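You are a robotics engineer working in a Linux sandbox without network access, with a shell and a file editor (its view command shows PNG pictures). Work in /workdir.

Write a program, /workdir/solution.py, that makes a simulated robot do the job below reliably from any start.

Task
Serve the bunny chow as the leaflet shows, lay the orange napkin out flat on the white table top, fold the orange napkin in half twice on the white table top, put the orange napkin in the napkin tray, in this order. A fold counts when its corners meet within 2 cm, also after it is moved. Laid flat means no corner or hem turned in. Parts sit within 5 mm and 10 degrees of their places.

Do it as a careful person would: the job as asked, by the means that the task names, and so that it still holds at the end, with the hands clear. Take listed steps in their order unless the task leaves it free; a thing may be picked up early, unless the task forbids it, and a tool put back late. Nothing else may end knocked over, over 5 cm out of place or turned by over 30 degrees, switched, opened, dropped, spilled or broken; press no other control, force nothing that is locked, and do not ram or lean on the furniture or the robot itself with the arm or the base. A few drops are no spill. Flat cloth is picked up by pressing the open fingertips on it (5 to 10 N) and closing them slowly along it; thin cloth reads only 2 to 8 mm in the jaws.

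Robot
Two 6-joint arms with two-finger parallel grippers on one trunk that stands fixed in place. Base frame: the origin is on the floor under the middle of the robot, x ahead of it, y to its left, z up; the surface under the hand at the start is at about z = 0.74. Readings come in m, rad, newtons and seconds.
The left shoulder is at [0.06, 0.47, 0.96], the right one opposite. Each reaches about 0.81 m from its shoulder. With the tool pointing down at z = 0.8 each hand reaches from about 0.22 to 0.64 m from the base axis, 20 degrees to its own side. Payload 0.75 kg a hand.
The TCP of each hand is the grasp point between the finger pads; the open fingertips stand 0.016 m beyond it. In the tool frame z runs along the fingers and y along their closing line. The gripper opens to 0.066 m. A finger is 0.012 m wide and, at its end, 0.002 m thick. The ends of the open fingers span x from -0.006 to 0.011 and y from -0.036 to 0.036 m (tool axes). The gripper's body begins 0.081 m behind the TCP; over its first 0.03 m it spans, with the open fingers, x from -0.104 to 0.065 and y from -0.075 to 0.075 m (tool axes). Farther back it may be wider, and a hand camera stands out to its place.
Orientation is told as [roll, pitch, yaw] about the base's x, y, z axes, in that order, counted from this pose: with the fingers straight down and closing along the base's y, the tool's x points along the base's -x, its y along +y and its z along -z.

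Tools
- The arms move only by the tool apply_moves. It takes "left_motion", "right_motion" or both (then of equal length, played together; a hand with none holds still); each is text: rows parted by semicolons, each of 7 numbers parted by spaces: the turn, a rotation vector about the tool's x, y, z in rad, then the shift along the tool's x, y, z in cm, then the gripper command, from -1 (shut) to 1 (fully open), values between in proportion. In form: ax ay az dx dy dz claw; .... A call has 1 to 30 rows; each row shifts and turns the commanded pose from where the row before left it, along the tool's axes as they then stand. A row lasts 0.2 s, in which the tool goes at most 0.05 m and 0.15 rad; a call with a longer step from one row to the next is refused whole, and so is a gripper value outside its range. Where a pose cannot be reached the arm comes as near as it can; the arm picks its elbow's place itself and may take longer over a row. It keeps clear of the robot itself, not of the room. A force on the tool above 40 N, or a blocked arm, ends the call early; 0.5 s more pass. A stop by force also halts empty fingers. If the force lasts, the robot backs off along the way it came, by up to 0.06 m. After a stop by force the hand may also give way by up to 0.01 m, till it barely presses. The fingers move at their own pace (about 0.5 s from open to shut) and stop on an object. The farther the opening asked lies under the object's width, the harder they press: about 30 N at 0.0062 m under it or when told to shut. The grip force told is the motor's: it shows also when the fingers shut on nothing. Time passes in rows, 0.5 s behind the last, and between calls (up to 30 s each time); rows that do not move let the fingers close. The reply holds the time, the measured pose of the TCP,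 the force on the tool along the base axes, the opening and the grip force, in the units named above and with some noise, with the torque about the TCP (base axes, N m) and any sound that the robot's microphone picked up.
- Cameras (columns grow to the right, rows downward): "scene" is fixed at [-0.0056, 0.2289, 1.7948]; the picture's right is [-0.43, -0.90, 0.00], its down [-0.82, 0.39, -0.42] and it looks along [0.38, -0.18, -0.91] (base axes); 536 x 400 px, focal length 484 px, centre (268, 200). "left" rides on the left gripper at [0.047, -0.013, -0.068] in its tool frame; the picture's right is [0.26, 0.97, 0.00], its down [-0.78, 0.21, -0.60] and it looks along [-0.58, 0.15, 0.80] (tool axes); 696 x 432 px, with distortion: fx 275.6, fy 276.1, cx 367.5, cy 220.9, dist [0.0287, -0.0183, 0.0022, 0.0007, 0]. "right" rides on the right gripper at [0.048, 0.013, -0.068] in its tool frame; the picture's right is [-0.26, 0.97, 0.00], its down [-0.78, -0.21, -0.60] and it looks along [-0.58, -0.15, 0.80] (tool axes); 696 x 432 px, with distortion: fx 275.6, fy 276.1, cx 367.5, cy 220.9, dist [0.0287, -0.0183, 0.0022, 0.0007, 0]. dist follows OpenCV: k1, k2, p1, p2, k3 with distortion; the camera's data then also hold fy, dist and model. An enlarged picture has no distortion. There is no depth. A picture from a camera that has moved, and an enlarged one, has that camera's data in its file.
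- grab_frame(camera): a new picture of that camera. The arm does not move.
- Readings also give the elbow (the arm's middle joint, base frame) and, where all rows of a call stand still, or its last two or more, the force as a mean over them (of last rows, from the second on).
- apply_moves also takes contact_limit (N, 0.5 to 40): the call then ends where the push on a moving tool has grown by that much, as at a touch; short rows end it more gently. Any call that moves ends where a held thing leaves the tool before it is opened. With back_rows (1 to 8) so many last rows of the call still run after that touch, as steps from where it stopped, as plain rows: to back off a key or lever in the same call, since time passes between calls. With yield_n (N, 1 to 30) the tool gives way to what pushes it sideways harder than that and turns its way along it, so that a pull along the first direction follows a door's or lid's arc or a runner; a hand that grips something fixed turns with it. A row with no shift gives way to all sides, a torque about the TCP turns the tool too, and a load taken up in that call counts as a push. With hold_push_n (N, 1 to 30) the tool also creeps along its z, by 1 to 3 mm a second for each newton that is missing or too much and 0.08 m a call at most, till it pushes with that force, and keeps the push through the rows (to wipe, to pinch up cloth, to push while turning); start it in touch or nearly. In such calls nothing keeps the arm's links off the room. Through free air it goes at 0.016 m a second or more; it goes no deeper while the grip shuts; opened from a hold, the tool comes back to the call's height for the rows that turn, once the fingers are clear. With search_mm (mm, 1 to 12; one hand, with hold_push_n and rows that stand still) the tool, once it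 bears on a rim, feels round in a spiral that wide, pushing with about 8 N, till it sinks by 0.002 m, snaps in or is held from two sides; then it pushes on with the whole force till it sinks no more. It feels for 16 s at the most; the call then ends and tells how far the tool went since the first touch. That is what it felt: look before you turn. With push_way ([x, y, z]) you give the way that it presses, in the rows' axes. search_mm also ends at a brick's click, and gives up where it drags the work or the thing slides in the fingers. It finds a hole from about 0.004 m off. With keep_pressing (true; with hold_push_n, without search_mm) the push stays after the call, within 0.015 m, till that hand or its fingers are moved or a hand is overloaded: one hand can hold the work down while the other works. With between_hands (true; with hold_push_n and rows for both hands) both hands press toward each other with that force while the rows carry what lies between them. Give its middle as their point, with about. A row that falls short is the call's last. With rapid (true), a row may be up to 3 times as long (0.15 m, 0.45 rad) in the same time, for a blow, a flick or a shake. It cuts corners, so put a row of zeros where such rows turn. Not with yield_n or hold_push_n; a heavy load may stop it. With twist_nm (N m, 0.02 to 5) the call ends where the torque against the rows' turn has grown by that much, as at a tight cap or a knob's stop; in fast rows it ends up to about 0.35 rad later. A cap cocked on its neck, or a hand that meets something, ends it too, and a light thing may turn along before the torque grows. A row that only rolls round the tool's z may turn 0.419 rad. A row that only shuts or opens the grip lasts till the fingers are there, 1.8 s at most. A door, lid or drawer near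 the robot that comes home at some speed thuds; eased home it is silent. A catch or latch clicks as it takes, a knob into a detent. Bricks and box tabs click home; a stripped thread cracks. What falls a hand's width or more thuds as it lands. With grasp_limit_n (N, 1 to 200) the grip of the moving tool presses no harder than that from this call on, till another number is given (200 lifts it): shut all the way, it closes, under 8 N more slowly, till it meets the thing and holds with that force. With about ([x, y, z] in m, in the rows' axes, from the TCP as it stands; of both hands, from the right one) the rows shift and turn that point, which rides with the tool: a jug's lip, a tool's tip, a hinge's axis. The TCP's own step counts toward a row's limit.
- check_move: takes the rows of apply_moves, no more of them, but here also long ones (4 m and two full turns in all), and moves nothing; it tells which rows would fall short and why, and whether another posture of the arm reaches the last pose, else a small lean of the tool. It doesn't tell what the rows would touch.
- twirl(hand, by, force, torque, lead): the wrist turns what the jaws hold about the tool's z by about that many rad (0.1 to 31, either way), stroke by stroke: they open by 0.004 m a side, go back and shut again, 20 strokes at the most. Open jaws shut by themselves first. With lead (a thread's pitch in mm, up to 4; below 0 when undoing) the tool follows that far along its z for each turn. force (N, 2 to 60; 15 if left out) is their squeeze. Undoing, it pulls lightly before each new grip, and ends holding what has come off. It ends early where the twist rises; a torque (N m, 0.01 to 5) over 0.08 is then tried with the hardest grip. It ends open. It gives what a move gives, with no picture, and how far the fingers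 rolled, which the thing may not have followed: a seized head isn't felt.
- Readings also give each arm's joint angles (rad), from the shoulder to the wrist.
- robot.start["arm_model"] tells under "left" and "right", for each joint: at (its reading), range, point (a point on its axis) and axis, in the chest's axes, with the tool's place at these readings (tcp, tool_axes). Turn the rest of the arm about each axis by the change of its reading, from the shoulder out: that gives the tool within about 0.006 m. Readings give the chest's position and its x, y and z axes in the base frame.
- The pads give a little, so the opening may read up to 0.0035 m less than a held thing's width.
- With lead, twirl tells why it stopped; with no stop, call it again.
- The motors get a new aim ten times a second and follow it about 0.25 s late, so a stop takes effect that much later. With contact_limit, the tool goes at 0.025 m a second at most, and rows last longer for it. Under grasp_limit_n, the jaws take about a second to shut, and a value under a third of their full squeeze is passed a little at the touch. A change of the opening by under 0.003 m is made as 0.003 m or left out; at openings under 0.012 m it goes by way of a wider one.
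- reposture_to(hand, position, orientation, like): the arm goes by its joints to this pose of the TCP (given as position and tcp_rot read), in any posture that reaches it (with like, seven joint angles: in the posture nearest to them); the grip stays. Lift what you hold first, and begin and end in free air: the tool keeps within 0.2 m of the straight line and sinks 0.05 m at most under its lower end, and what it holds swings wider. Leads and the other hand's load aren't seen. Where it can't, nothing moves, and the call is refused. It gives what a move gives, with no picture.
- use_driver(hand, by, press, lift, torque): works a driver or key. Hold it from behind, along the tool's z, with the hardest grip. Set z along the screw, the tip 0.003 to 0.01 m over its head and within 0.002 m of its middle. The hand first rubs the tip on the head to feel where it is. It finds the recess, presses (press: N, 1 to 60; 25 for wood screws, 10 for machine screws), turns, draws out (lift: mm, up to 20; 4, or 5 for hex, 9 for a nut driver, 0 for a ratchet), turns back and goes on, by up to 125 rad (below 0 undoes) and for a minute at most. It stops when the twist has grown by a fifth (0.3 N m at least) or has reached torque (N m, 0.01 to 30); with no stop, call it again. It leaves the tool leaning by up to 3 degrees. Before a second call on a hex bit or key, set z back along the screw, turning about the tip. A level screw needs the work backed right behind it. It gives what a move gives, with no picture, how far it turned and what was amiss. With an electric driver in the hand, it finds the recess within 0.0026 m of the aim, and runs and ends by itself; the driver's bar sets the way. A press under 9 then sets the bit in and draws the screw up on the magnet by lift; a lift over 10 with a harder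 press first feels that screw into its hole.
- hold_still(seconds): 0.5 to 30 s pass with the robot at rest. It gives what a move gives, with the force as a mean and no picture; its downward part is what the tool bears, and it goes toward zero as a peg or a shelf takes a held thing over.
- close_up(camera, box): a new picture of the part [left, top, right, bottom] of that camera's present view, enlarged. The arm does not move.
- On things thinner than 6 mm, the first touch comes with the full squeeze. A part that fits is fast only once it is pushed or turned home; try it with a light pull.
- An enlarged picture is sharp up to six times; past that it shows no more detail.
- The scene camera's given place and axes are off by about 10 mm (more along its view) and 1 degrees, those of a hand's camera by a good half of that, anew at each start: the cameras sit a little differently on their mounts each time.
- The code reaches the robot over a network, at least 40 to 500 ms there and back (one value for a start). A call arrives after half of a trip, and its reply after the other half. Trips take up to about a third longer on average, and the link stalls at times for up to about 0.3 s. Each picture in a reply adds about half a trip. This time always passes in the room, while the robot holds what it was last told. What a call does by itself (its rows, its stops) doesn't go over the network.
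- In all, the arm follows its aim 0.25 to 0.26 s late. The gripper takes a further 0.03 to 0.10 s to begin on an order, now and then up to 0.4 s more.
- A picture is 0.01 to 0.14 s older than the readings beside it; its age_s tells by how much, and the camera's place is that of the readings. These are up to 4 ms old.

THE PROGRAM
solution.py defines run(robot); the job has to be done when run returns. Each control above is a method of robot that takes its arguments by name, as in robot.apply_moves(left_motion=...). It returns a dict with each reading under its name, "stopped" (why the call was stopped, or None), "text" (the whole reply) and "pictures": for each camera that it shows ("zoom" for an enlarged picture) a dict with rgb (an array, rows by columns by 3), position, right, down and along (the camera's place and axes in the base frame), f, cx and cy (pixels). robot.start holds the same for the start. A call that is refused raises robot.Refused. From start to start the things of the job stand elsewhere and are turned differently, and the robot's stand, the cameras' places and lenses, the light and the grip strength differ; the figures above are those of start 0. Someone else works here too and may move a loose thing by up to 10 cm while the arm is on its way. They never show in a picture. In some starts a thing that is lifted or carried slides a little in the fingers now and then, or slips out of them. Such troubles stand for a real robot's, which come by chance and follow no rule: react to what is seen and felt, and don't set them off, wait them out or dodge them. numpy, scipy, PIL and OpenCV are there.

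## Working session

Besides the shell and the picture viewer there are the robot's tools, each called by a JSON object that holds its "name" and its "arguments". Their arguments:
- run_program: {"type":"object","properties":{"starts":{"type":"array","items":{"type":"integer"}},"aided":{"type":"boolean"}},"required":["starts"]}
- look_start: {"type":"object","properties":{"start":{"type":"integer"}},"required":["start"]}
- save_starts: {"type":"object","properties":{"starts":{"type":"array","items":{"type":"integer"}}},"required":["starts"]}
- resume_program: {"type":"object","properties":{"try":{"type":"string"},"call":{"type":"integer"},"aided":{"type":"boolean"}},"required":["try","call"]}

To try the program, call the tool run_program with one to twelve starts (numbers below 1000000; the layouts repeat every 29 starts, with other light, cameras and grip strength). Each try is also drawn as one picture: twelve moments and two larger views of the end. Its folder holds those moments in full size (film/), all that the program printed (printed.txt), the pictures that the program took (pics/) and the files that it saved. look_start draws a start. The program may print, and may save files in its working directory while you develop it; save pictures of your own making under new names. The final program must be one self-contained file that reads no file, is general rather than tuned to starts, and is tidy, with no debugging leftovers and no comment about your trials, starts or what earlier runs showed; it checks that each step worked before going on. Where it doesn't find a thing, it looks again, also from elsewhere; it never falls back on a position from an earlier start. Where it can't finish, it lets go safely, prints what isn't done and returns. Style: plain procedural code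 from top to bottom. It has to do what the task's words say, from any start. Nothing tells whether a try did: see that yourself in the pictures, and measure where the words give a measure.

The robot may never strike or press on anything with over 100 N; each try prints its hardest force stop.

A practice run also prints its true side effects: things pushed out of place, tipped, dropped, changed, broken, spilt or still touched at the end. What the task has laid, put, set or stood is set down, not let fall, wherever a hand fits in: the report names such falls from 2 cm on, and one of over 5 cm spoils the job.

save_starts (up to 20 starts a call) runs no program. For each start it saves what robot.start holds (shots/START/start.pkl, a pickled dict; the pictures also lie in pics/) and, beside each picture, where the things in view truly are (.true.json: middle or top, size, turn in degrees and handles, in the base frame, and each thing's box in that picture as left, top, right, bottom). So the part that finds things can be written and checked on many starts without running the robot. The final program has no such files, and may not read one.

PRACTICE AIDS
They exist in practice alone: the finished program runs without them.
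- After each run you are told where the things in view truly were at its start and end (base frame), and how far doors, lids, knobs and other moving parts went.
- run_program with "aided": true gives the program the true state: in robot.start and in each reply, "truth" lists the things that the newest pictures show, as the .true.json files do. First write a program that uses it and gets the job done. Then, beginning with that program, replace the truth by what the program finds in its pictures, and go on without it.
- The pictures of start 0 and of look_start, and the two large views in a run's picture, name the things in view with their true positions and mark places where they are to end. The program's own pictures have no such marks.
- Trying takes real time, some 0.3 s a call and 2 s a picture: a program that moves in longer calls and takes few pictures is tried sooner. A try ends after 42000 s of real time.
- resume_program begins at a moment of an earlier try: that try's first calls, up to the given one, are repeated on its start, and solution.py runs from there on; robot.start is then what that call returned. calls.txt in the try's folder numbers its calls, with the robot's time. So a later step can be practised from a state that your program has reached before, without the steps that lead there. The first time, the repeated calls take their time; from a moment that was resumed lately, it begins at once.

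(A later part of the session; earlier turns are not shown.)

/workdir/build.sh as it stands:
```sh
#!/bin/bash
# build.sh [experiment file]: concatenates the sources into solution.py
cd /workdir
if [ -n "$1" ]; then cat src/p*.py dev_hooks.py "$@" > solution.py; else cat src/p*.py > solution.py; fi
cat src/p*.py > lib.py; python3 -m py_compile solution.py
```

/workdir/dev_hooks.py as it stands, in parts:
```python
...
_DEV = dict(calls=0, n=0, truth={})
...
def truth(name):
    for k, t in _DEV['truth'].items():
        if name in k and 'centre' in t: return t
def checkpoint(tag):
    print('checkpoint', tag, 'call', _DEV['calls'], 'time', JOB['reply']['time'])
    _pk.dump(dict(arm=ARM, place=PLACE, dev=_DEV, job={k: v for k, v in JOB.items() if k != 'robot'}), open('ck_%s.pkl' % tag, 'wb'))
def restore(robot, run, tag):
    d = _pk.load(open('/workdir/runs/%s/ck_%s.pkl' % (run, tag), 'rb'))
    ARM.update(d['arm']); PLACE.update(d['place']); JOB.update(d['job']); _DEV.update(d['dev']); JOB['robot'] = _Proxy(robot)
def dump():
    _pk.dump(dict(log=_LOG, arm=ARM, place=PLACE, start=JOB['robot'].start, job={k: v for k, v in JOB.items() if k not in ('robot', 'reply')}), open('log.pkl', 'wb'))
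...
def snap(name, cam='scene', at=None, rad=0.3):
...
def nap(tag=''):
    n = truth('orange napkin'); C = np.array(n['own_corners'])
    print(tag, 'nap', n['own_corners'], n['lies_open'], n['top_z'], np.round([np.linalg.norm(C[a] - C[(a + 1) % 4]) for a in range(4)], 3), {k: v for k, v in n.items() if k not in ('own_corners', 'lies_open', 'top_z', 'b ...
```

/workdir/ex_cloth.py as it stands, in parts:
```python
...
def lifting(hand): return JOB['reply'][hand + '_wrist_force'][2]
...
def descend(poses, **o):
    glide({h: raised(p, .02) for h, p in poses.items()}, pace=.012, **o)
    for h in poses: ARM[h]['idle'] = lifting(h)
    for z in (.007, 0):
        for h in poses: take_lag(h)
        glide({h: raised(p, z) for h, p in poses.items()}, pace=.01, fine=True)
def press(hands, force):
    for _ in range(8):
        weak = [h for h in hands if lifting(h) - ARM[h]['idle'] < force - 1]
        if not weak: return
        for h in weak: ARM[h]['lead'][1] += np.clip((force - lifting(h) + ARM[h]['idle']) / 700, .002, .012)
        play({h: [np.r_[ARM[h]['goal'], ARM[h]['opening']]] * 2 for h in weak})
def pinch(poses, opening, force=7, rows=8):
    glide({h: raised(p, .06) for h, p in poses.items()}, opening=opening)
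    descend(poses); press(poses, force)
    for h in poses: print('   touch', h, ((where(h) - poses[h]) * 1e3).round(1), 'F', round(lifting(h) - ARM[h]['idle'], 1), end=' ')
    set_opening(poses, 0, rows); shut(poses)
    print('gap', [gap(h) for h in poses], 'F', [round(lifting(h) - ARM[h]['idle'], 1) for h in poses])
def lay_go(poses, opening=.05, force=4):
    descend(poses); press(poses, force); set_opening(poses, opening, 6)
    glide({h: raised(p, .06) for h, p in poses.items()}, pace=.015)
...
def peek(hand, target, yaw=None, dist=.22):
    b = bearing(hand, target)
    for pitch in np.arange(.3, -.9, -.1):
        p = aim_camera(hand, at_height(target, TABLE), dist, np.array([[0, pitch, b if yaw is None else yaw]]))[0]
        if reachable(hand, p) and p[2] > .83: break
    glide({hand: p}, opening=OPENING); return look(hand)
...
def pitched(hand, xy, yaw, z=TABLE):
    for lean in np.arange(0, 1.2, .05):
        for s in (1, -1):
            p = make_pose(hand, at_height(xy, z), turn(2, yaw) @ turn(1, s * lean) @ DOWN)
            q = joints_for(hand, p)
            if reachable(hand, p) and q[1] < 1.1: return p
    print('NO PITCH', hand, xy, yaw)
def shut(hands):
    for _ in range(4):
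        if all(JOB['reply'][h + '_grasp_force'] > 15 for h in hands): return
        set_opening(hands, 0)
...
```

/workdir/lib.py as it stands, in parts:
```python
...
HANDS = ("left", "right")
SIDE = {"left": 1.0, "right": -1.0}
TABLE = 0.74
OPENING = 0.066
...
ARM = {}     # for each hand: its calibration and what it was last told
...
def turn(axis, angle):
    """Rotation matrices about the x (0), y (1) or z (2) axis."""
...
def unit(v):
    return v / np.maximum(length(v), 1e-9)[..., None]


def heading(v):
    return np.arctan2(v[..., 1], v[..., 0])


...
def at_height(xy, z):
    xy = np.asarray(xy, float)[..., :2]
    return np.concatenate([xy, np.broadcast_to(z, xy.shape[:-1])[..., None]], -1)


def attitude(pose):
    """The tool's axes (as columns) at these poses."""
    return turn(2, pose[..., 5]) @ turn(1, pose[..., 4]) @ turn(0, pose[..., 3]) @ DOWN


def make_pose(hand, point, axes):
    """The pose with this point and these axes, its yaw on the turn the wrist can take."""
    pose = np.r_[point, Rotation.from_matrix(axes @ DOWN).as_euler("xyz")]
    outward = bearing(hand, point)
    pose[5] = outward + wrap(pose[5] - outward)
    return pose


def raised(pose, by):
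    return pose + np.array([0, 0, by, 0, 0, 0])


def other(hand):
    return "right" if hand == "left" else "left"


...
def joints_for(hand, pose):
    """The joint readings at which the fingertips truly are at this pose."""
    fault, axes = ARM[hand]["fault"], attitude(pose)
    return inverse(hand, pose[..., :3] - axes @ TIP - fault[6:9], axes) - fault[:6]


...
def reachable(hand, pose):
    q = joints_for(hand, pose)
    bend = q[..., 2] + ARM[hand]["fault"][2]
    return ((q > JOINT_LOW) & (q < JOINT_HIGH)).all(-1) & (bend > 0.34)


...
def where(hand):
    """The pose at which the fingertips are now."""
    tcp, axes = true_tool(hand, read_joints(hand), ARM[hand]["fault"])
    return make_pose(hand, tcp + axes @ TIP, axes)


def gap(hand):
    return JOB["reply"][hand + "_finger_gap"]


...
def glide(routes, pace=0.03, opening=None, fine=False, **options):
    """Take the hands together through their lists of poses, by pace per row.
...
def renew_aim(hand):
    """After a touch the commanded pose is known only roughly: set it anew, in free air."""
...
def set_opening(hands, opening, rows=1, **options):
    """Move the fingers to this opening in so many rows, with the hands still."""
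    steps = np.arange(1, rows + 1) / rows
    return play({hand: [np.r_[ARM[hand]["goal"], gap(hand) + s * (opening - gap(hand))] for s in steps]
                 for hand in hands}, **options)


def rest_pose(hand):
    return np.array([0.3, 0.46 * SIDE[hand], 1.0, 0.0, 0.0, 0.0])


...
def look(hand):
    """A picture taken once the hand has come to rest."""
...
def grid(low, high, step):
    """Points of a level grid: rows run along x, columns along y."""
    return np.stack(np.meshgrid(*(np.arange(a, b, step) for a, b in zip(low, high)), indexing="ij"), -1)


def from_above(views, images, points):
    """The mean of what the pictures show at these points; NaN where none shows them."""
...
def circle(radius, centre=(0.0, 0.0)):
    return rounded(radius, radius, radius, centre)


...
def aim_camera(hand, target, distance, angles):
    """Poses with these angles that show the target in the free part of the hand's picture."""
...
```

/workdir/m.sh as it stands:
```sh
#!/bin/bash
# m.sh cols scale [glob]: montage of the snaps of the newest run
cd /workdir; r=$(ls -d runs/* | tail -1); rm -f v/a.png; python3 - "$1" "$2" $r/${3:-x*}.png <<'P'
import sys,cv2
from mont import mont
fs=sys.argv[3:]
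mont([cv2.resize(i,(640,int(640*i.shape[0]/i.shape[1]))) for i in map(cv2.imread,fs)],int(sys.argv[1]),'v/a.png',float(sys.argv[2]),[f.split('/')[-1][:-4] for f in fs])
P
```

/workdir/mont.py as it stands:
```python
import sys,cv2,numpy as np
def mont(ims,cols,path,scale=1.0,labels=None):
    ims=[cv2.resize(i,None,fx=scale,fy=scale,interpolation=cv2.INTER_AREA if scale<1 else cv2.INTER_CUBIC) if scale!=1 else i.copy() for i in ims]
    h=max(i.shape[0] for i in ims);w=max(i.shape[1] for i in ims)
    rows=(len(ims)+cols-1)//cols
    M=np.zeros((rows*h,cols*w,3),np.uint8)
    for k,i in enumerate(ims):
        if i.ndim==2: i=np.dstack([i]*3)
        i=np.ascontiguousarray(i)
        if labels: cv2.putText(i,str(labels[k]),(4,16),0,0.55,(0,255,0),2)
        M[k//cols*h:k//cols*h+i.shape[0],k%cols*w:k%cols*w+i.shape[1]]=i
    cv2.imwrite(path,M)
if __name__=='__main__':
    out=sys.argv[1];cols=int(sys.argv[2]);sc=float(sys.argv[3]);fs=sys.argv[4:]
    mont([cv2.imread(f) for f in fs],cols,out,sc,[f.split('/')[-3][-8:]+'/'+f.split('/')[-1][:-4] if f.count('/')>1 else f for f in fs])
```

{"name": "resume_program", "arguments": {"try": "023_start22", "call": 122, "aided": true}}

```text
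start 22: the program ran to its end; ended at 205 s after 14 calls; force stops 0; side effects: bc napkin is still touched; picture: runs/025_start22/film.png
truly, at the start (base frame, m): serving board middle [0.325, -0.299, 0.748], turned -81.0 degrees; curry-filled loaf middle [0.277, -0.521, 0.77], turned -167.0 degrees; bread plug middle [0.429, -0.491, 0.752], turned 92.0 degrees; sambal spoon middle [0.514, -0.201, 0.746], turned 0.0 degrees; carrot sambal dish middle [0.568, -0.402, 0.756], turned 98.0 degrees; chutney dish middle [0.485, -0.295, 0.756], turned -160.0 degrees; raita dish middle [0.476, -0.378, 0.756], turned -80.0 degrees; orange napkin middle [0.421, 0.041, 0.76], its own corners [[0.404, 0.067, 0.74], [0.37, 0.008, 0.746], [0.425, -0.1, 0.746], [0.503, 0.092, 0.741]], 31% lying open; white table top top [0.506, -0.06, 0.74], turned -90.0 degrees; tray top [0.304, 0.348, 0.745], turned -91.0 degrees; leaflet middle [0.705, -0.26, 0.873], turned -90.0 degrees; napkin tray middle [0.304, 0.348, 0.754], turned -91.0 degrees
truly, at the end (base frame, m): serving board middle [0.325, -0.299, 0.748], turned -81.0 degrees; curry-filled loaf middle [0.277, -0.521, 0.77], turned -167.0 degrees; bread plug middle [0.429, -0.491, 0.752], turned 92.0 degrees; sambal spoon middle [0.514, -0.201, 0.746], turned 0.0 degrees; carrot sambal dish middle [0.568, -0.402, 0.756], turned 98.0 degrees; chutney dish middle [0.485, -0.295, 0.756], turned -160.0 degrees; raita dish middle [0.476, -0.378, 0.756], turned -80.0 degrees; orange napkin middle [0.485, 0.108, 0.987], its own corners [[0.473, 0.248, 0.855], [0.473, 0.223, 1.072], [0.485, -0.01, 1.073], [0.462, -0.015, 0.862]], 15% lying open; white table top top [0.506, -0.06, 0.74], turned -90.0 degrees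; tray top [0.304, 0.348, 0.745], turned -91.0 degrees; napkin tray middle [0.304, 0.348, 0.754], turned -91.0 degrees; leaflet middle [0.705, -0.26, 0.873], turned -90.0 degrees
 nap [[0.436, 0.16, 0.79], [0.489, 0.121, 1.014], [0.506, -0.092, 1.015], [0.487, -0.098, 0.794]] 0.12 1.044 [0.233 0.214 0.222 0.263] {}
 nap [[0.444, 0.258, 0.848], [0.448, 0.223, 1.066], [0.454, -0.006, 1.059], [0.441, -0.004, 0.847]] 0.14 1.093 [0.221 0.229 0.212 0.262] {}
 nap [[0.473, 0.248, 0.855], [0.473, 0.223, 1.072], [0.485, -0.01, 1.073], [0.465, -0.016, 0.861]] 0.15 1.106 [0.218 0.233 0.213 0.264] {}
```

```bash
cd /workdir; ./m.sh 3 .9
```

```text
(no output)
```

View /workdir/v/a.png

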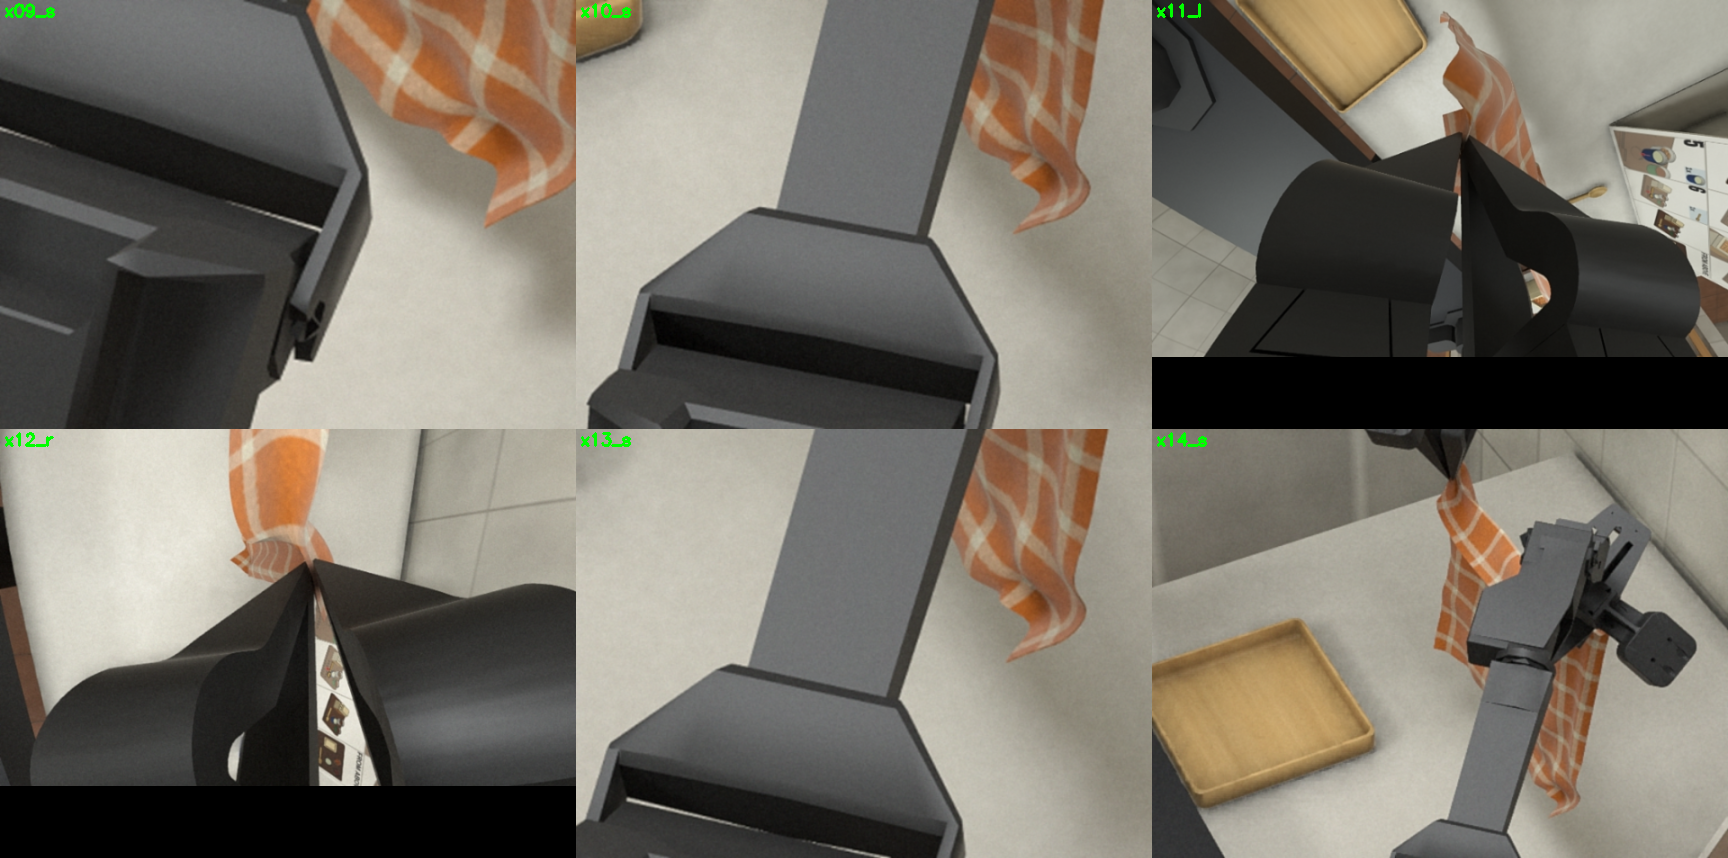

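```bash
cd /workdir; cat >> dev_hooks.py <<'E'
def topmap(name, views, c, rad=.22, marks=()):
    pts = at_height(grid(np.asarray(c[:2]) - rad, np.asarray(c[:2]) + rad, rad / 320), TABLE)
    im = np.dstack([from_above(views, [np.where(v['free'], v['rgb'][..., k] / v['white'][k] * 200, np.nan).astype(np.float32) for v in views], pts) for k in (2, 1, 0)])
    im = np.ascontiguousarray(np.clip(np.nan_to_num(im), 0, 255).astype(np.uint8)[::-1, ::-1])
    px = lambda p: (int((c[1] + rad - p[1]) * 320 / rad), int((c[0] + rad - p[0]) * 320 / rad))
    for x in np.arange(0, .9, .1):
        for y in np.arange(-.7, .8, .1): cv2.drawMarker(im, px((x, y)), (255, 0, 0), 0, 7)
    cv2.putText(im, '%.2f %.2f' % tuple(c[:2]), (500, 630), 0, .6, (255, 0, 0), 2)
    t = truth('orange napkin')
    for i, p in enumerate(t['own_corners'] if t else []): cv2.circle(im, px(p), 3, (0, 255, 0), -1); cv2.putText(im, str(i), px(p), 0, .6, (0, 160, 0), 2)
    for p in marks: cv2.circle(im, px(p), 5, (255, 0, 255), 1)
    _DEV['n'] += 1; cv2.imwrite('x%02d_%s.png' % (_DEV['n'], name), im)
E
cat >> ex_cloth.py <<'E'
def over(c, name='top', hand='left', rad=.22):
    glide({other(hand): rest_pose(other(hand))})
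    v = peek(hand, np.asarray(c), dist=.4); topmap(name, [v], c, rad); return v
def slide(hand, p, shift, force=4, opening=.02):
    glide({hand: raised(p, .06)}, opening=opening); descend({hand: p}); press([hand], force)
    q = p.copy(); q[:2] += shift
    glide({hand: q}, pace=.006, fine=True); print('   slid', ((where(hand) - q) * 1e3).round(1), round(lifting(hand) - ARM[hand]['idle'], 1))
    glide({hand: raised(q, .06)}, pace=.015)
E
cat > e3.py <<'E'
def run(robot):
    restore(robot,'024_start22','flat')
    try:
        C=nap();m=np.array([.37,.03,.75])
        glide({'right':raised(ARM['right']['goal'],.03)+[.1,0,0,0,0,0]});ARM['right']['drifted']=True;renew_aim('right')
        over(m);h='right';glide({'left':rest_pose('left')})
        d=unit(np.array([-1,1.]));p=C[3][:2]+d*.035
        P=pitched(h,p,heading(d)-np.pi/2);print(P)
        glide({h:raised(P,.14)});pinch({h:P},.036,rows=4);nap()
        def go(s,z): glide({h:P+np.r_[d*s,z,0,0,0]},pace=.015);nap()
        go(-.02,.09);snap('s',at=C[3],rad=.15)
        go(0,.06);go(.04,.04);snap('s',at=C[3],rad=.15);go(.07,.02)
        lay_go({h:P+np.r_[d*.07,0,0,0,0]},.036);nap()
        over(m);checkpoint('a')
    finally: dump()
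E
./build.sh ex_cloth.py e3.py
```

```text
(no output)
```

{"name": "resume_program", "arguments": {"try": "024_start22", "call": 147, "aided": true}}

```text
start 22: the program ran to its end; ended at 269 s after 32 calls; force stops 0; side effects: none; picture: runs/026_start22/film.png
truly, at the start (base frame, m): serving board middle [0.325, -0.299, 0.748], turned -81.0 degrees; curry-filled loaf middle [0.277, -0.521, 0.77], turned -167.0 degrees; bread plug middle [0.429, -0.491, 0.752], turned 92.0 degrees; sambal spoon middle [0.514, -0.201, 0.746], turned 0.0 degrees; carrot sambal dish middle [0.568, -0.402, 0.756], turned 98.0 degrees; chutney dish middle [0.485, -0.295, 0.756], turned -160.0 degrees; raita dish middle [0.476, -0.378, 0.756], turned -80.0 degrees; orange napkin middle [0.421, 0.041, 0.76], its own corners [[0.404, 0.067, 0.74], [0.37, 0.008, 0.746], [0.425, -0.1, 0.746], [0.503, 0.092, 0.741]], 31% lying open; white table top top [0.506, -0.06, 0.74], turned -90.0 degrees; tray top [0.304, 0.348, 0.745], turned -91.0 degrees; leaflet middle [0.705, -0.26, 0.873], turned -90.0 degrees; napkin tray middle [0.304, 0.348, 0.754], turned -91.0 degrees
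truly, at the end (base frame, m): serving board middle [0.325, -0.299, 0.748], turned -81.0 degrees; curry-filled loaf middle [0.277, -0.521, 0.77], turned -167.0 degrees; bread plug middle [0.429, -0.491, 0.752], turned 92.0 degrees; sambal spoon middle [0.514, -0.201, 0.746], turned 0.0 degrees; carrot sambal dish middle [0.568, -0.402, 0.756], turned 98.0 degrees; chutney dish middle [0.485, -0.295, 0.756], turned -160.0 degrees; raita dish middle [0.476, -0.378, 0.756], turned -80.0 degrees; orange napkin middle [0.353, -0.002, 0.744], its own corners [[0.52, 0.112, 0.741], [0.243, 0.127, 0.741], [0.226, -0.151, 0.743], [0.407, -0.045, 0.741]], 69% lying open; white table top top [0.506, -0.06, 0.74], turned -90.0 degrees; tray top [0.304, 0.348, 0.745], turned -91.0 degrees; napkin tray middle [0.304, 0.348, 0.754], turned -91.0 degrees
 nap [[0.471, 0.175, 0.741], [0.224, 0.15, 0.741], [0.239, -0.106, 0.741], [0.445, -0.073, 0.741]] 0.78 0.766 [0.248 0.256 0.209 0.249] {}
[ 0.4203 -0.0483  0.74    0.      0.      0.7854]
   touch right [ 1.2  0.9 -0.2  0.1 -6.7  2.6] F 7.2 gap [0.0018] F [6.7]
 nap [[0.484, 0.165, 0.741], [0.228, 0.147, 0.741], [0.236, -0.118, 0.741], [0.435, -0.064, 0.741]] 0.79 0.765 [0.257 0.265 0.206 0.234] {}
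 nap [[0.517, 0.12, 0.741], [0.236, 0.138, 0.741], [0.227, -0.141, 0.744], [0.416, -0.054, 0.757]] 0.82 0.815 [0.282 0.279 0.208 0.202] {}
 nap [[0.518, 0.122, 0.741], [0.237, 0.138, 0.741], [0.228, -0.142, 0.743], [0.406, -0.035, 0.75]] 0.79 0.807 [0.281 0.28  0.208 0.193] {}
 nap [[0.518, 0.122, 0.741], [0.237, 0.138, 0.741], [0.228, -0.142, 0.743], [0.397, -0.032, 0.741]] 0.74 0.783 [0.281 0.28  0.202 0.196] {}
 nap [[0.518, 0.124, 0.741], [0.237, 0.138, 0.741], [0.228, -0.142, 0.743], [0.395, -0.031, 0.74]] 0.69 0.773 [0.281 0.28  0.201 0.198] {}
 nap [[0.52, 0.112, 0.741], [0.243, 0.127, 0.741], [0.226, -0.151, 0.743], [0.407, -0.045, 0.741]] 0.69 0.771 [0.277 0.279 0.21  0.193] {}
checkpoint a call 179 time 268.9
```

```bash
cd /workdir; ./m.sh 4 .7
```

```text
(no output)
```

View /workdir/v/a.png

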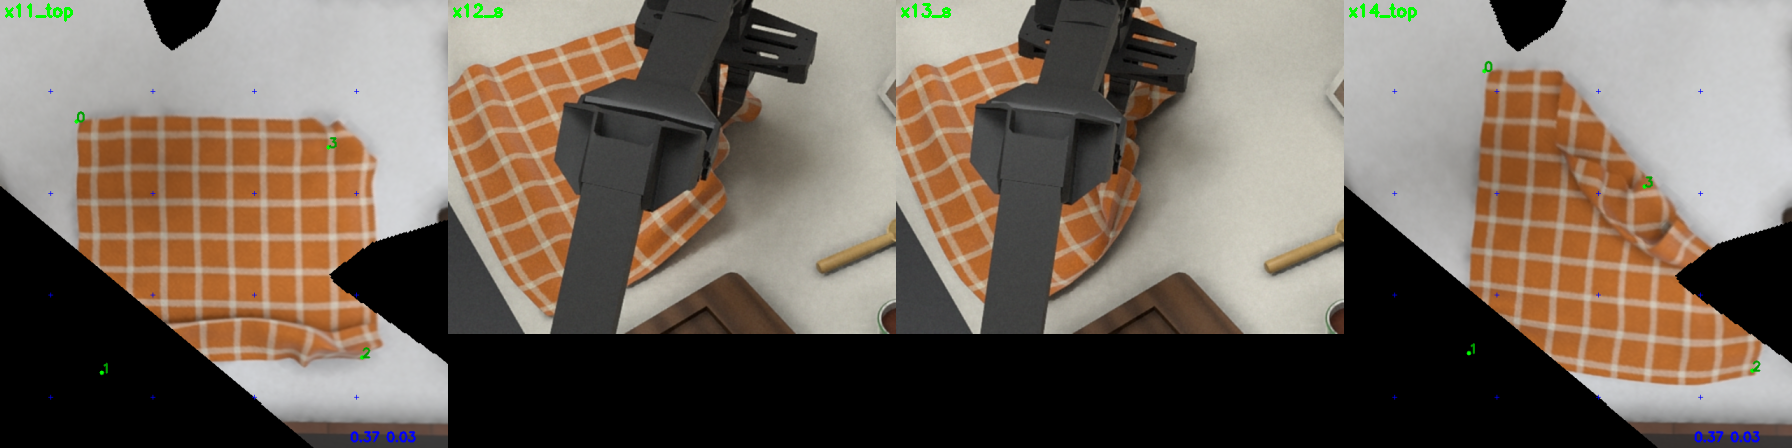

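```bash
cd /workdir; cat >> ex_cloth.py <<'E'
def over(c, name='top', hand='left', rad=.22):
    glide({other(hand): rest_pose(other(hand))})
    c = np.asarray(c)[:2]; vs = []
    for d in (-.07, .07):
        p = aim_camera(hand, at_height(c + [d, 0], TABLE), .36, np.array([[0, .25, -.26]]))[0]
        if not reachable(hand, p): p = aim_camera(hand, at_height(c + [d, 0], TABLE), .36, np.array([[0, 0, -.26]]))[0]
        glide({hand: p}, opening=OPENING); vs.append(look(hand))
    topmap(name, vs, c, rad); return vs
E
cat > e3.py <<'E'
def run(robot):
    restore(robot,'026_start22','a')
    try:
        C=nap();m=np.array([.37,.0,.75]);h='right';glide({'left':rest_pose('left')})
        v=peek(h,C[3],dist=.17);topmap('c',[v],C[3],.06)
        d=unit(np.array([-1,1.]));p=C[3][:2]+d*.022
        P=pitched(h,p,heading(d)-np.pi/2+.5);print(P)
        glide({h:raised(P,.14)});pinch({h:P},.036,rows=4);nap()
        Q=pitched(h,[.49,-.135],P[5])
        glide({h:[raised(P,.03),raised(Q,.02)]},pace=.015);nap()
        lay_go({h:Q},.036);nap()
        over(m);checkpoint('a')
    finally: dump()
E
./build.sh ex_cloth.py e3.py
```

```text
(no output)
```

{"name": "resume_program", "arguments": {"try": "026_start22", "call": 179, "aided": true}}

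```text
start 22: the program ran to its end; ended at 308 s after 26 calls; force stops 0; side effects: none; picture: runs/027_start22/film.png
truly, at the start (base frame, m): serving board middle [0.325, -0.299, 0.748], turned -81.0 degrees; curry-filled loaf middle [0.277, -0.521, 0.77], turned -167.0 degrees; bread plug middle [0.429, -0.491, 0.752], turned 92.0 degrees; sambal spoon middle [0.514, -0.201, 0.746], turned 0.0 degrees; carrot sambal dish middle [0.568, -0.402, 0.756], turned 98.0 degrees; chutney dish middle [0.485, -0.295, 0.756], turned -160.0 degrees; raita dish middle [0.476, -0.378, 0.756], turned -80.0 degrees; orange napkin middle [0.421, 0.041, 0.76], its own corners [[0.404, 0.067, 0.74], [0.37, 0.008, 0.746], [0.425, -0.1, 0.746], [0.503, 0.092, 0.741]], 31% lying open; white table top top [0.506, -0.06, 0.74], turned -90.0 degrees; tray top [0.304, 0.348, 0.745], turned -91.0 degrees; leaflet middle [0.705, -0.26, 0.873], turned -90.0 degrees; napkin tray middle [0.304, 0.348, 0.754], turned -91.0 degrees
truly, at the end (base frame, m): serving board middle [0.325, -0.299, 0.748], turned -81.0 degrees; curry-filled loaf middle [0.277, -0.521, 0.77], turned -167.0 degrees; bread plug middle [0.429, -0.491, 0.752], turned 92.0 degrees; sambal spoon middle [0.514, -0.201, 0.746], turned 0.0 degrees; carrot sambal dish middle [0.568, -0.402, 0.756], turned 98.0 degrees; chutney dish middle [0.485, -0.295, 0.756], turned -160.0 degrees; raita dish middle [0.476, -0.378, 0.756], turned -80.0 degrees; orange napkin middle [0.381, -0.027, 0.742], its own corners [[0.523, 0.12, 0.741], [0.243, 0.109, 0.741], [0.248, -0.17, 0.744], [0.518, -0.156, 0.741]], 94% lying open; white table top top [0.506, -0.06, 0.74], turned -90.0 degrees; tray top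 [0.304, 0.348, 0.745], turned -91.0 degrees; napkin tray middle [0.304, 0.348, 0.754], turned -91.0 degrees
 nap [[0.52, 0.112, 0.741], [0.243, 0.127, 0.741], [0.226, -0.151, 0.743], [0.407, -0.045, 0.741]] 0.69 0.771 [0.277 0.279 0.21  0.193] {}
   [181] stop: None [('right hand out of reach, approached as far as the arm can', "row 13 (row 13: the arm can't take that pose from this posture; short by 0.021 m and 0.052 rad)")]
[ 0.3914 -0.0294  0.74    0.      0.      1.2854]
   [184] stop: None [('right hand out of reach, approached as far as the arm can', "row 1 (row 1: the arm can't take that pose from this posture; short by 0.015 m and 0.035 rad)")]
   [185] stop: None [('right hand out of reach, approached as far as the arm can', "row 1 (row 1: the arm can't take that pose from this posture; short by 0.011 m and 0.035 rad)")]
   [186] stop: None [('right hand out of reach, approached as far as the arm can', "row 1 (row 1: the arm can't take that pose from this posture; short by 0.004 m and 0.017 rad)")]
   touch right [ 2.5  0.4  0.6 -3.6 -2.5 -0.4] F 6.4 gap [0.0019] F [4.9]
 nap [[0.524, 0.111, 0.741], [0.243, 0.127, 0.741], [0.229, -0.151, 0.743], [0.406, -0.036, 0.745]] 0.68 0.773 [0.281 0.278 0.211 0.189] {}
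 nap [[0.523, 0.117, 0.741], [0.243, 0.112, 0.741], [0.24, -0.166, 0.744], [0.498, -0.144, 0.741]] 0.94 0.768 [0.28  0.278 0.259 0.262] {}
 nap [[0.523, 0.12, 0.741], [0.243, 0.109, 0.741], [0.248, -0.17, 0.744], [0.518, -0.156, 0.741]] 0.94 0.752 [0.28  0.279 0.27  0.276] {}
checkpoint a call 205 time 307.5
```

```bash
cd /workdir; ./m.sh 2 .9
```

```text
(no output)
```

View /workdir/v/a.png

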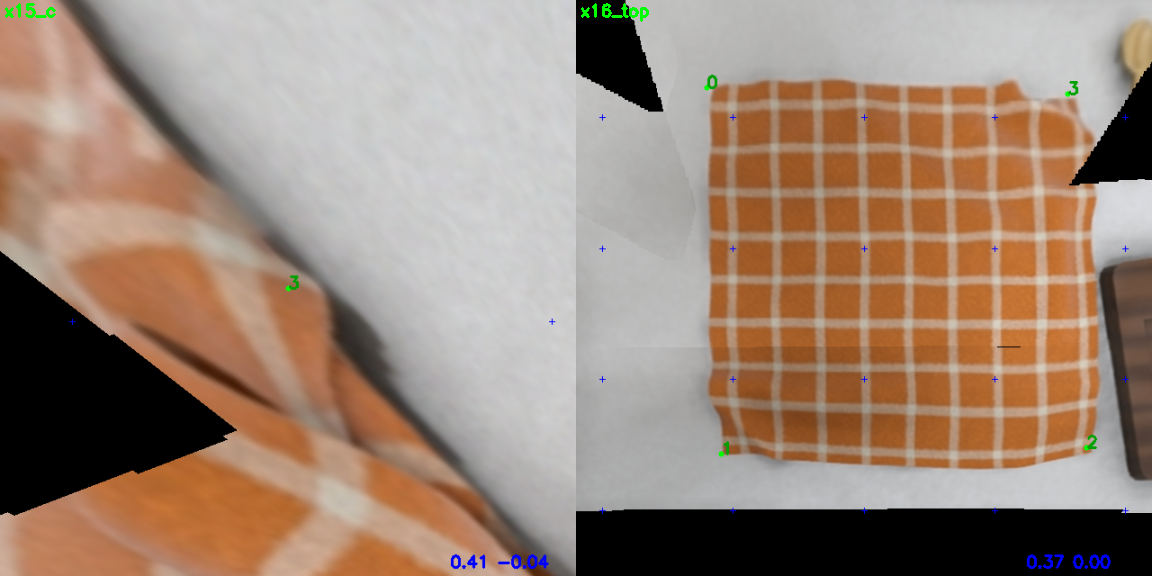

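```bash
cd /workdir; cat > e3.py <<'E'
def run(robot):
    restore(robot,'027_start22','a')
    try:
        C=nap();m=np.array([.383,-.025,.75])
        print(joints_for('right',np.array([.3914,-.0294,.88,0,0,1.285])))
        P={h:pitched(h,m[:2]+[0,SIDE[h]*.125],SIDE[h]*np.pi/2*(1 if h=='left' else 1)) for h in HANDS};print(P)
        glide({h:raised(P[h],.14) for h in HANDS});pinch(P,.036,rows=4);nap()
        def go(s,z,r=0): glide({h:make_pose(h,P[h][:3]+[s,0,z],turn(1,r)@attitude(P[h])) for h in HANDS},pace=.015);nap()
        go(0,.08);go(0,.17);snap('s',at=m,rad=.2);snap('l','left');checkpoint('up')
        go(-.09,.15)
        for f in (.3,.6,.9,1.2,1.45): go(-.09+.18*np.sin(f),.13*np.cos(f),f*.3)
        go(.095,.008,.45);snap('s',at=m,rad=.2);snap('l','left')
        set_opening(HANDS,.02,3);go(.11,.03,.45);go(.11,.1,0)
        over(m);nap();checkpoint('a')
    finally: dump()
E
./build.sh ex_cloth.py e3.py
```

```text
(no output)
```

{"name": "resume_program", "arguments": {"try": "027_start22", "call": 205, "aided": true}}

```text
start 22: the program ran to its end; ended at 351 s after 32 calls; force stops 0; side effects: none; picture: runs/028_start22/film.png
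truly, at the start (base frame, m): serving board middle [0.325, -0.299, 0.748], turned -81.0 degrees; curry-filled loaf middle [0.277, -0.521, 0.77], turned -167.0 degrees; bread plug middle [0.429, -0.491, 0.752], turned 92.0 degrees; sambal spoon middle [0.514, -0.201, 0.746], turned 0.0 degrees; carrot sambal dish middle [0.568, -0.402, 0.756], turned 98.0 degrees; chutney dish middle [0.485, -0.295, 0.756], turned -160.0 degrees; raita dish middle [0.476, -0.378, 0.756], turned -80.0 degrees; orange napkin middle [0.421, 0.041, 0.76], its own corners [[0.404, 0.067, 0.74], [0.37, 0.008, 0.746], [0.425, -0.1, 0.746], [0.503, 0.092, 0.741]], 31% lying open; white table top top [0.506, -0.06, 0.74], turned -90.0 degrees; tray top [0.304, 0.348, 0.745], turned -91.0 degrees; leaflet middle [0.705, -0.26, 0.873], turned -90.0 degrees; napkin tray middle [0.304, 0.348, 0.754], turned -91.0 degrees
truly, at the end (base frame, m): serving board middle [0.325, -0.299, 0.748], turned -81.0 degrees; curry-filled loaf middle [0.277, -0.521, 0.77], turned -167.0 degrees; bread plug middle [0.429, -0.491, 0.752], turned 92.0 degrees; sambal spoon middle [0.514, -0.201, 0.746], turned 0.0 degrees; carrot sambal dish middle [0.568, -0.402, 0.756], turned 98.0 degrees; chutney dish middle [0.485, -0.295, 0.756], turned -160.0 degrees; raita dish middle [0.476, -0.378, 0.756], turned -80.0 degrees; orange napkin middle [0.42, -0.023, 0.743], its own corners [[0.368, 0.129, 0.743], [0.343, 0.107, 0.741], [0.362, -0.171, 0.741], [0.363, -0.157, 0.741]], 50% lying open; white table top top [0.506, -0.06, 0.74], turned -90.0 degrees; tray top [0.304, 0.348, 0.745], turned -91.0 degrees; napkin tray middle [0.304, 0.348, 0.754], turned -91.0 degrees
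43], [0.509, -0.152, 0.741]] 0.84 0.762 [0.228 0.279 0.245 0.285] {}
 nap [[0.467, 0.127, 0.741], [0.27, 0.101, 0.741], [0.3, -0.174, 0.744], [0.471, -0.155, 0.741]] 0.65 0.822 [0.199 0.277 0.172 0.282] {}
 nap [[0.381, 0.123, 0.773], [0.373, 0.102, 0.76], [0.385, -0.173, 0.777], [0.385, -0.158, 0.773]] 0.11 0.912 [0.026 0.276 0.016 0.281] {}
checkpoint up call 220 time 326.8
 nap [[0.287, 0.121, 0.761], [0.288, 0.102, 0.747], [0.296, -0.175, 0.762], [0.297, -0.16, 0.758]] 0.1 0.898 [0.024 0.278 0.016 0.281] {}
 nap [[0.341, 0.121, 0.745], [0.307, 0.103, 0.741], [0.347, -0.165, 0.742], [0.349, -0.156, 0.741]] 0.19 0.878 [0.039 0.271 0.009 0.277] {}
 nap [[0.352, 0.125, 0.744], [0.327, 0.105, 0.741], [0.348, -0.175, 0.741], [0.351, -0.159, 0.742]] 0.25 0.861 [0.032 0.281 0.016 0.284] {}
 nap [[0.363, 0.126, 0.744], [0.337, 0.105, 0.741], [0.353, -0.173, 0.742], [0.358, -0.159, 0.741]] 0.36 0.834 [0.034 0.278 0.015 0.285] {}
   [225] stop: None [('left hand out of reach, approached as far as the arm can', 'row 3 (row 3: joint 2 at its end (1 is at the shoulder); short by 0.004 m and 0.0 rad)')]
 nap [[0.369, 0.128, 0.744], [0.343, 0.107, 0.741], [0.358, -0.172, 0.741], [0.361, -0.158, 0.741]] 0.44 0.8 [0.034 0.279 0.014 0.286] {}
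   [226] stop: None [('left hand out of reach, approached as far as the arm can', 'row 1 (row 1: joint 2 at its end (1 is at the shoulder); short by 0.006 m and 0.017 rad)')]
 nap [[0.368, 0.128, 0.744], [0.343, 0.107, 0.741], [0.36, -0.172, 0.741], [0.363, -0.158, 0.741]] 0.44 0.792 [0.033 0.28  0.014 0.286] {}
   [227] stop: None [('left hand out of reach, approached as far as the arm can', 'row 1 (row 1: joint 2 at its end (1 is at the shoulder); short by 0.007 m and 0.017 rad)')]
 nap [[0.368, 0.128, 0.744], [0.343, 0.107, 0.741], [0.36, -0.172, 0.741], [0.363, -0.158, 0.741]] 0.43 0.79 [0.033 0.28  0.014 0.286] {}
   [231] stop: None [('left hand out of reach, approached as far as the arm can', 'row 1 (row 1: joint 2 at its end (1 is at the shoulder); short by 0.005 m and 0.017 rad)')]
 nap [[0.368, 0.129, 0.744], [0.343, 0.107, 0.741], [0.362, -0.172, 0.741], [0.363, -0.158, 0.741]] 0.48 0.78 [0.033 0.28  0.014 0.287] {}
 nap [[0.368, 0.129, 0.743], [0.343, 0.107, 0.741], [0.362, -0.171, 0.741], [0.363, -0.157, 0.741]] 0.5 0.757 [0.033 0.279 0.014 0.286] {}
 nap [[0.368, 0.129, 0.743], [0.343, 0.107, 0.741], [0.362, -0.171, 0.741], [0.363, -0.157, 0.741]] 0.5 0.757 [0.033 0.279 0.014 0.286] {}
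checkpoint a call 237 time 350.7
```

```bash
cd /workdir; ./m.sh 3 .8
```

```text
(no output)
```

View /workdir/v/a.png

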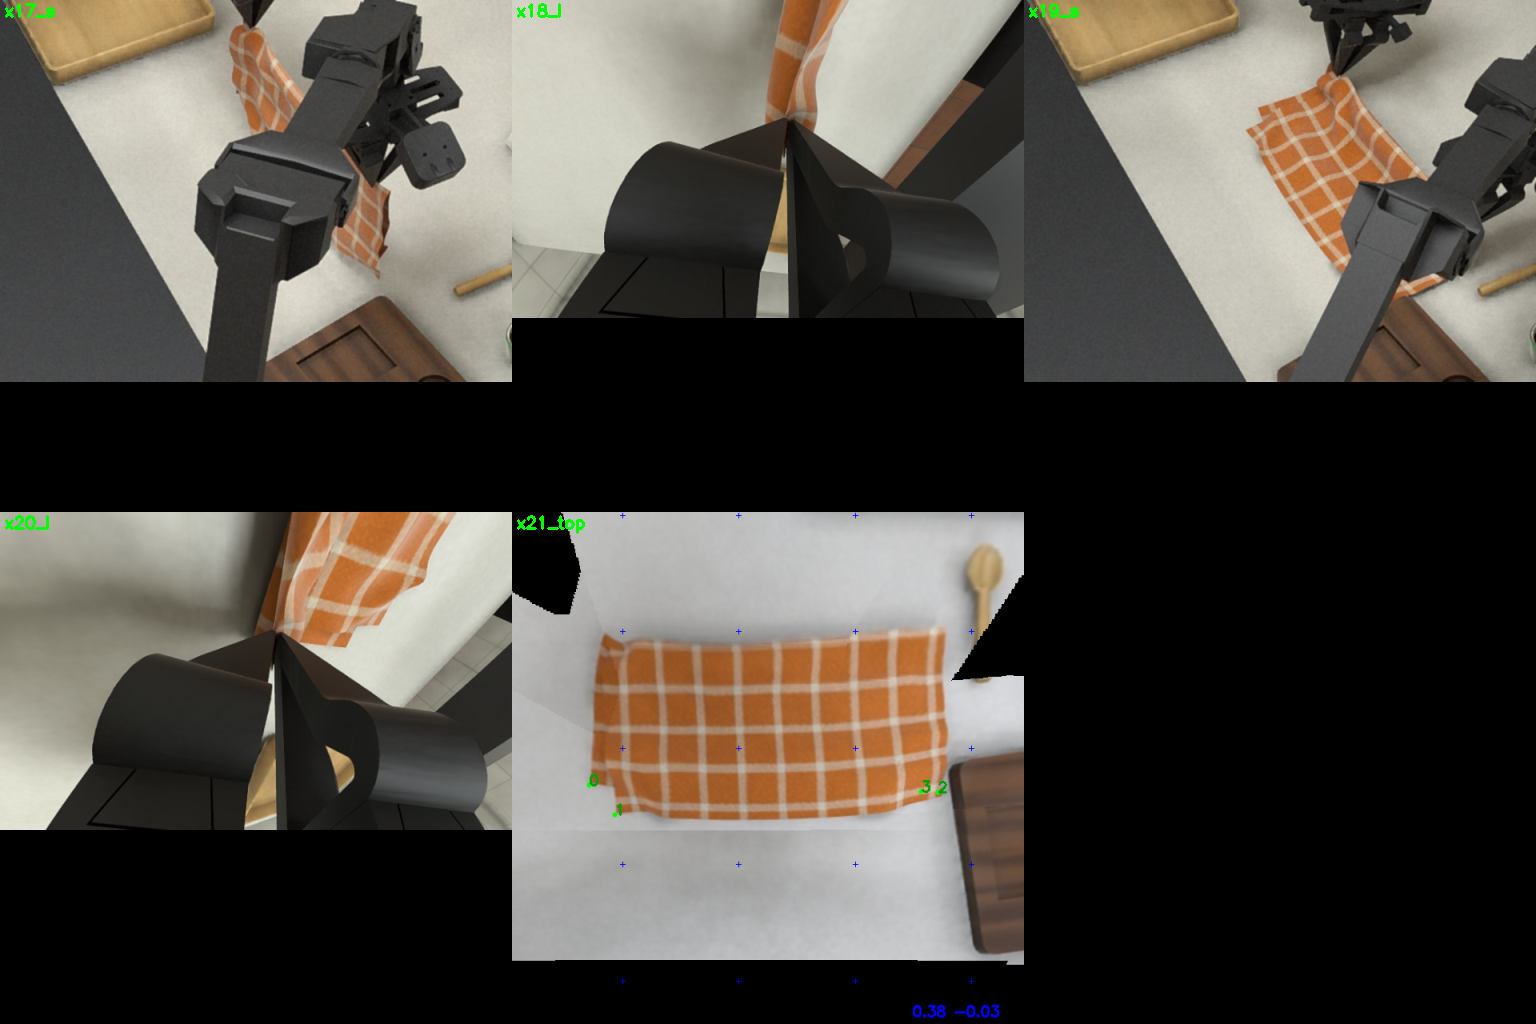

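```bash
cd /workdir; head -8 runs/028_start22/printed.txt | cut -c1-220; cat > e3.py <<'E'
def run(robot):
    restore(robot,'028_start22','a')
    try:
        C=nap();m=np.array([.42,-.025,.75]);h='left'
        slide(h,pitched(h,[.44,.085],-.78),[.02,0],2,0);nap()
        slide(h,pitched(h,[.39,.085],-.78),[0,.015],6,0);nap()
        over(m)
        slide(h,pitched(h,[.353,.095],-.78),[.008,.015],3,0);nap()
        over(m);nap();checkpoint('a')
    finally: dump()
E
./build.sh ex_cloth.py e3.py
```

```text
 nap [[0.523, 0.12, 0.741], [0.243, 0.109, 0.741], [0.248, -0.17, 0.744], [0.518, -0.156, 0.741]] 0.94 0.752 [0.28  0.279 0.27  0.276] {}
[ 0.9625  0.7978  0.8795 -0.048   1.4111 -0.4415]
{'left': array([0.383 , 0.1   , 0.74  , 0.    , 0.    , 1.5708]), 'right': array([ 0.383 , -0.15  ,  0.74  ,  0.    ,  0.    , -1.5708])}
   touch left [ 1.  -2.4  2.1 -8.2  9.  -1.1] F 7.7    touch right [ 0.5 -0.6  0.1  5.1  0.9  2.6] F 6.6 gap [0.0019, 0.0019] F [6.5, 6.2]
 nap [[0.483, 0.132, 0.741], [0.256, 0.109, 0.741], [0.265, -0.17, 0.743], [0.509, -0.152, 0.741]] 0.84 0.762 [0.228 0.279 0.245 0.285] {}
 nap [[0.467, 0.127, 0.741], [0.27, 0.101, 0.741], [0.3, -0.174, 0.744], [0.471, -0.155, 0.741]] 0.65 0.822 [0.199 0.277 0.172 0.282] {}
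 nap [[0.381, 0.123, 0.773], [0.373, 0.102, 0.76], [0.385, -0.173, 0.777], [0.385, -0.158, 0.773]] 0.11 0.912 [0.026 0.276 0.016 0.281] {}
checkpoint up call 220 time 326.8
```

{"name": "resume_program", "arguments": {"try": "028_start22", "call": 237, "aided": true}}

```text
start 22: the program ran to its end; ended at 387 s after 34 calls; force stops 0; side effects: none; picture: runs/029_start22/film.png
truly, at the start (base frame, m): serving board middle [0.325, -0.299, 0.748], turned -81.0 degrees; curry-filled loaf middle [0.277, -0.521, 0.77], turned -167.0 degrees; bread plug middle [0.429, -0.491, 0.752], turned 92.0 degrees; sambal spoon middle [0.514, -0.201, 0.746], turned 0.0 degrees; carrot sambal dish middle [0.568, -0.402, 0.756], turned 98.0 degrees; chutney dish middle [0.485, -0.295, 0.756], turned -160.0 degrees; raita dish middle [0.476, -0.378, 0.756], turned -80.0 degrees; orange napkin middle [0.421, 0.041, 0.76], its own corners [[0.404, 0.067, 0.74], [0.37, 0.008, 0.746], [0.425, -0.1, 0.746], [0.503, 0.092, 0.741]], 31% lying open; white table top top [0.506, -0.06, 0.74], turned -90.0 degrees; tray top [0.304, 0.348, 0.745], turned -91.0 degrees; leaflet middle [0.705, -0.26, 0.873], turned -90.0 degrees; napkin tray middle [0.304, 0.348, 0.754], turned -91.0 degrees
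truly, at the end (base frame, m): serving board middle [0.325, -0.299, 0.748], turned -81.0 degrees; curry-filled loaf middle [0.277, -0.521, 0.77], turned -167.0 degrees; bread plug middle [0.429, -0.491, 0.752], turned 92.0 degrees; sambal spoon middle [0.514, -0.201, 0.746], turned 0.0 degrees; carrot sambal dish middle [0.568, -0.402, 0.756], turned 98.0 degrees; chutney dish middle [0.485, -0.295, 0.756], turned -160.0 degrees; raita dish middle [0.476, -0.378, 0.756], turned -80.0 degrees; orange napkin middle [0.428, -0.011, 0.743], its own corners [[0.393, 0.146, 0.742], [0.369, 0.138, 0.742], [0.349, -0.15, 0.741], [0.354, -0.139, 0.742]], 51% lying open; white table top top [0.506, -0.06, 0.74], turned -90.0 degrees; tray top [0.304, 0.348, 0.745], turned -91.0 degrees; napkin tray middle [0.304, 0.348, 0.754], turned -91.0 degrees
 nap [[0.368, 0.129, 0.743], [0.343, 0.107, 0.741], [0.362, -0.171, 0.741], [0.363, -0.157, 0.741]] 0.5 0.757 [0.033 0.279 0.014 0.286] {}
   slid [-0.8 -1.4  2.1 -0.1 -5.5 -9.4] -1.6
 nap [[0.391, 0.133, 0.743], [0.364, 0.113, 0.741], [0.358, -0.167, 0.741], [0.361, -0.153, 0.741]] 0.51 0.755 [0.034 0.28  0.014 0.288] {}
   slid [ -2.1  -7.7   2.3  -2.3 -12.   -7.3] 3.8
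 nap [[0.39, 0.144, 0.743], [0.36, 0.13, 0.742], [0.355, -0.157, 0.741], [0.358, -0.143, 0.741]] 0.52 0.755 [0.033 0.287 0.014 0.289] {}
   slid [ -4.8 -10.4   1.5  -2.3 -12.2 -14. ] 3.5
 nap [[0.393, 0.146, 0.742], [0.369, 0.138, 0.742], [0.349, -0.15, 0.741], [0.354, -0.139, 0.742]] 0.51 0.756 [0.025 0.289 0.012 0.288] {}
 nap [[0.393, 0.146, 0.742], [0.369, 0.138, 0.742], [0.349, -0.15, 0.741], [0.354, -0.139, 0.742]] 0.51 0.756 [0.025 0.289 0.012 0.288] {}
checkpoint a call 271 time 386.6
```

```bash
cd /workdir; ./m.sh 2 .8
```

```text
(no output)
```

View /workdir/v/a.png

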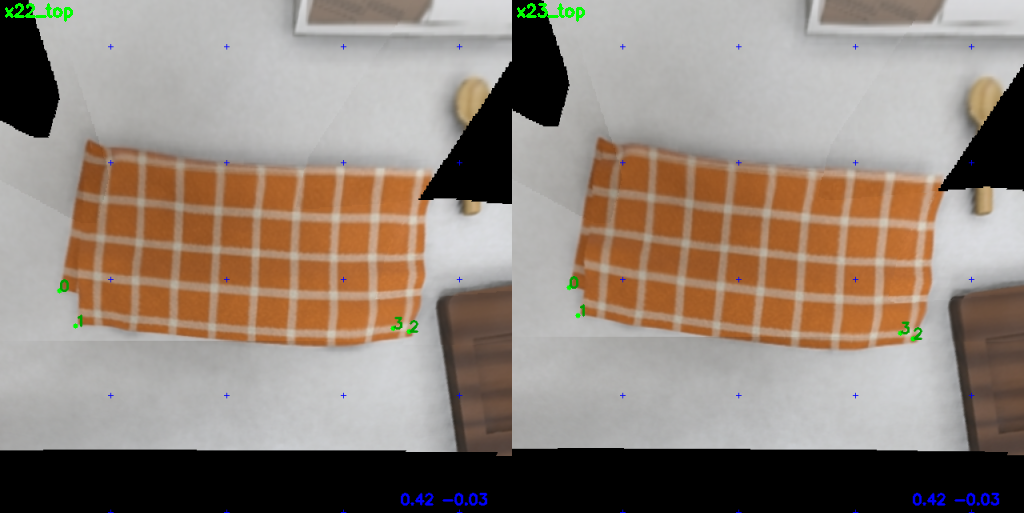

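```bash
cd /workdir; cat > e3.py <<'E'
def run(robot):
    restore(robot,'027_start22','a')
    try:
        C0=nap();m=np.array([.383,-.025,.75]);h='left'
        P=pitched(h,m[:2]+[0,SIDE[h]*.125],np.pi/2)
        def rep(t):
            C=np.array(truth('orange napkin')['own_corners']);print(t,'gap',gap(h),'d',((C-C0)[:2,:2]*1e3).round().ravel(),'miss',((where(h)-P)*1e3).round(1),'F',round(lifting(h)-ARM[h]['idle'],1))
        glide({h:[raised(P,.14),raised(P,.06)]},opening=.036);descend({h:P});rep('down');press([h],7);rep('press');snap('p',h)
        for o in(.028,.02,.013,0):
            set_opening([h],o,2);rep('o');snap('p',h)
        shut([h]);rep('shut')
        for o in(.02,.036): set_opening([h],o,2);rep('open')
        snap('p',h)
    finally: dump()
E
./build.sh ex_cloth.py e3.py
```

```text
(no output)
```

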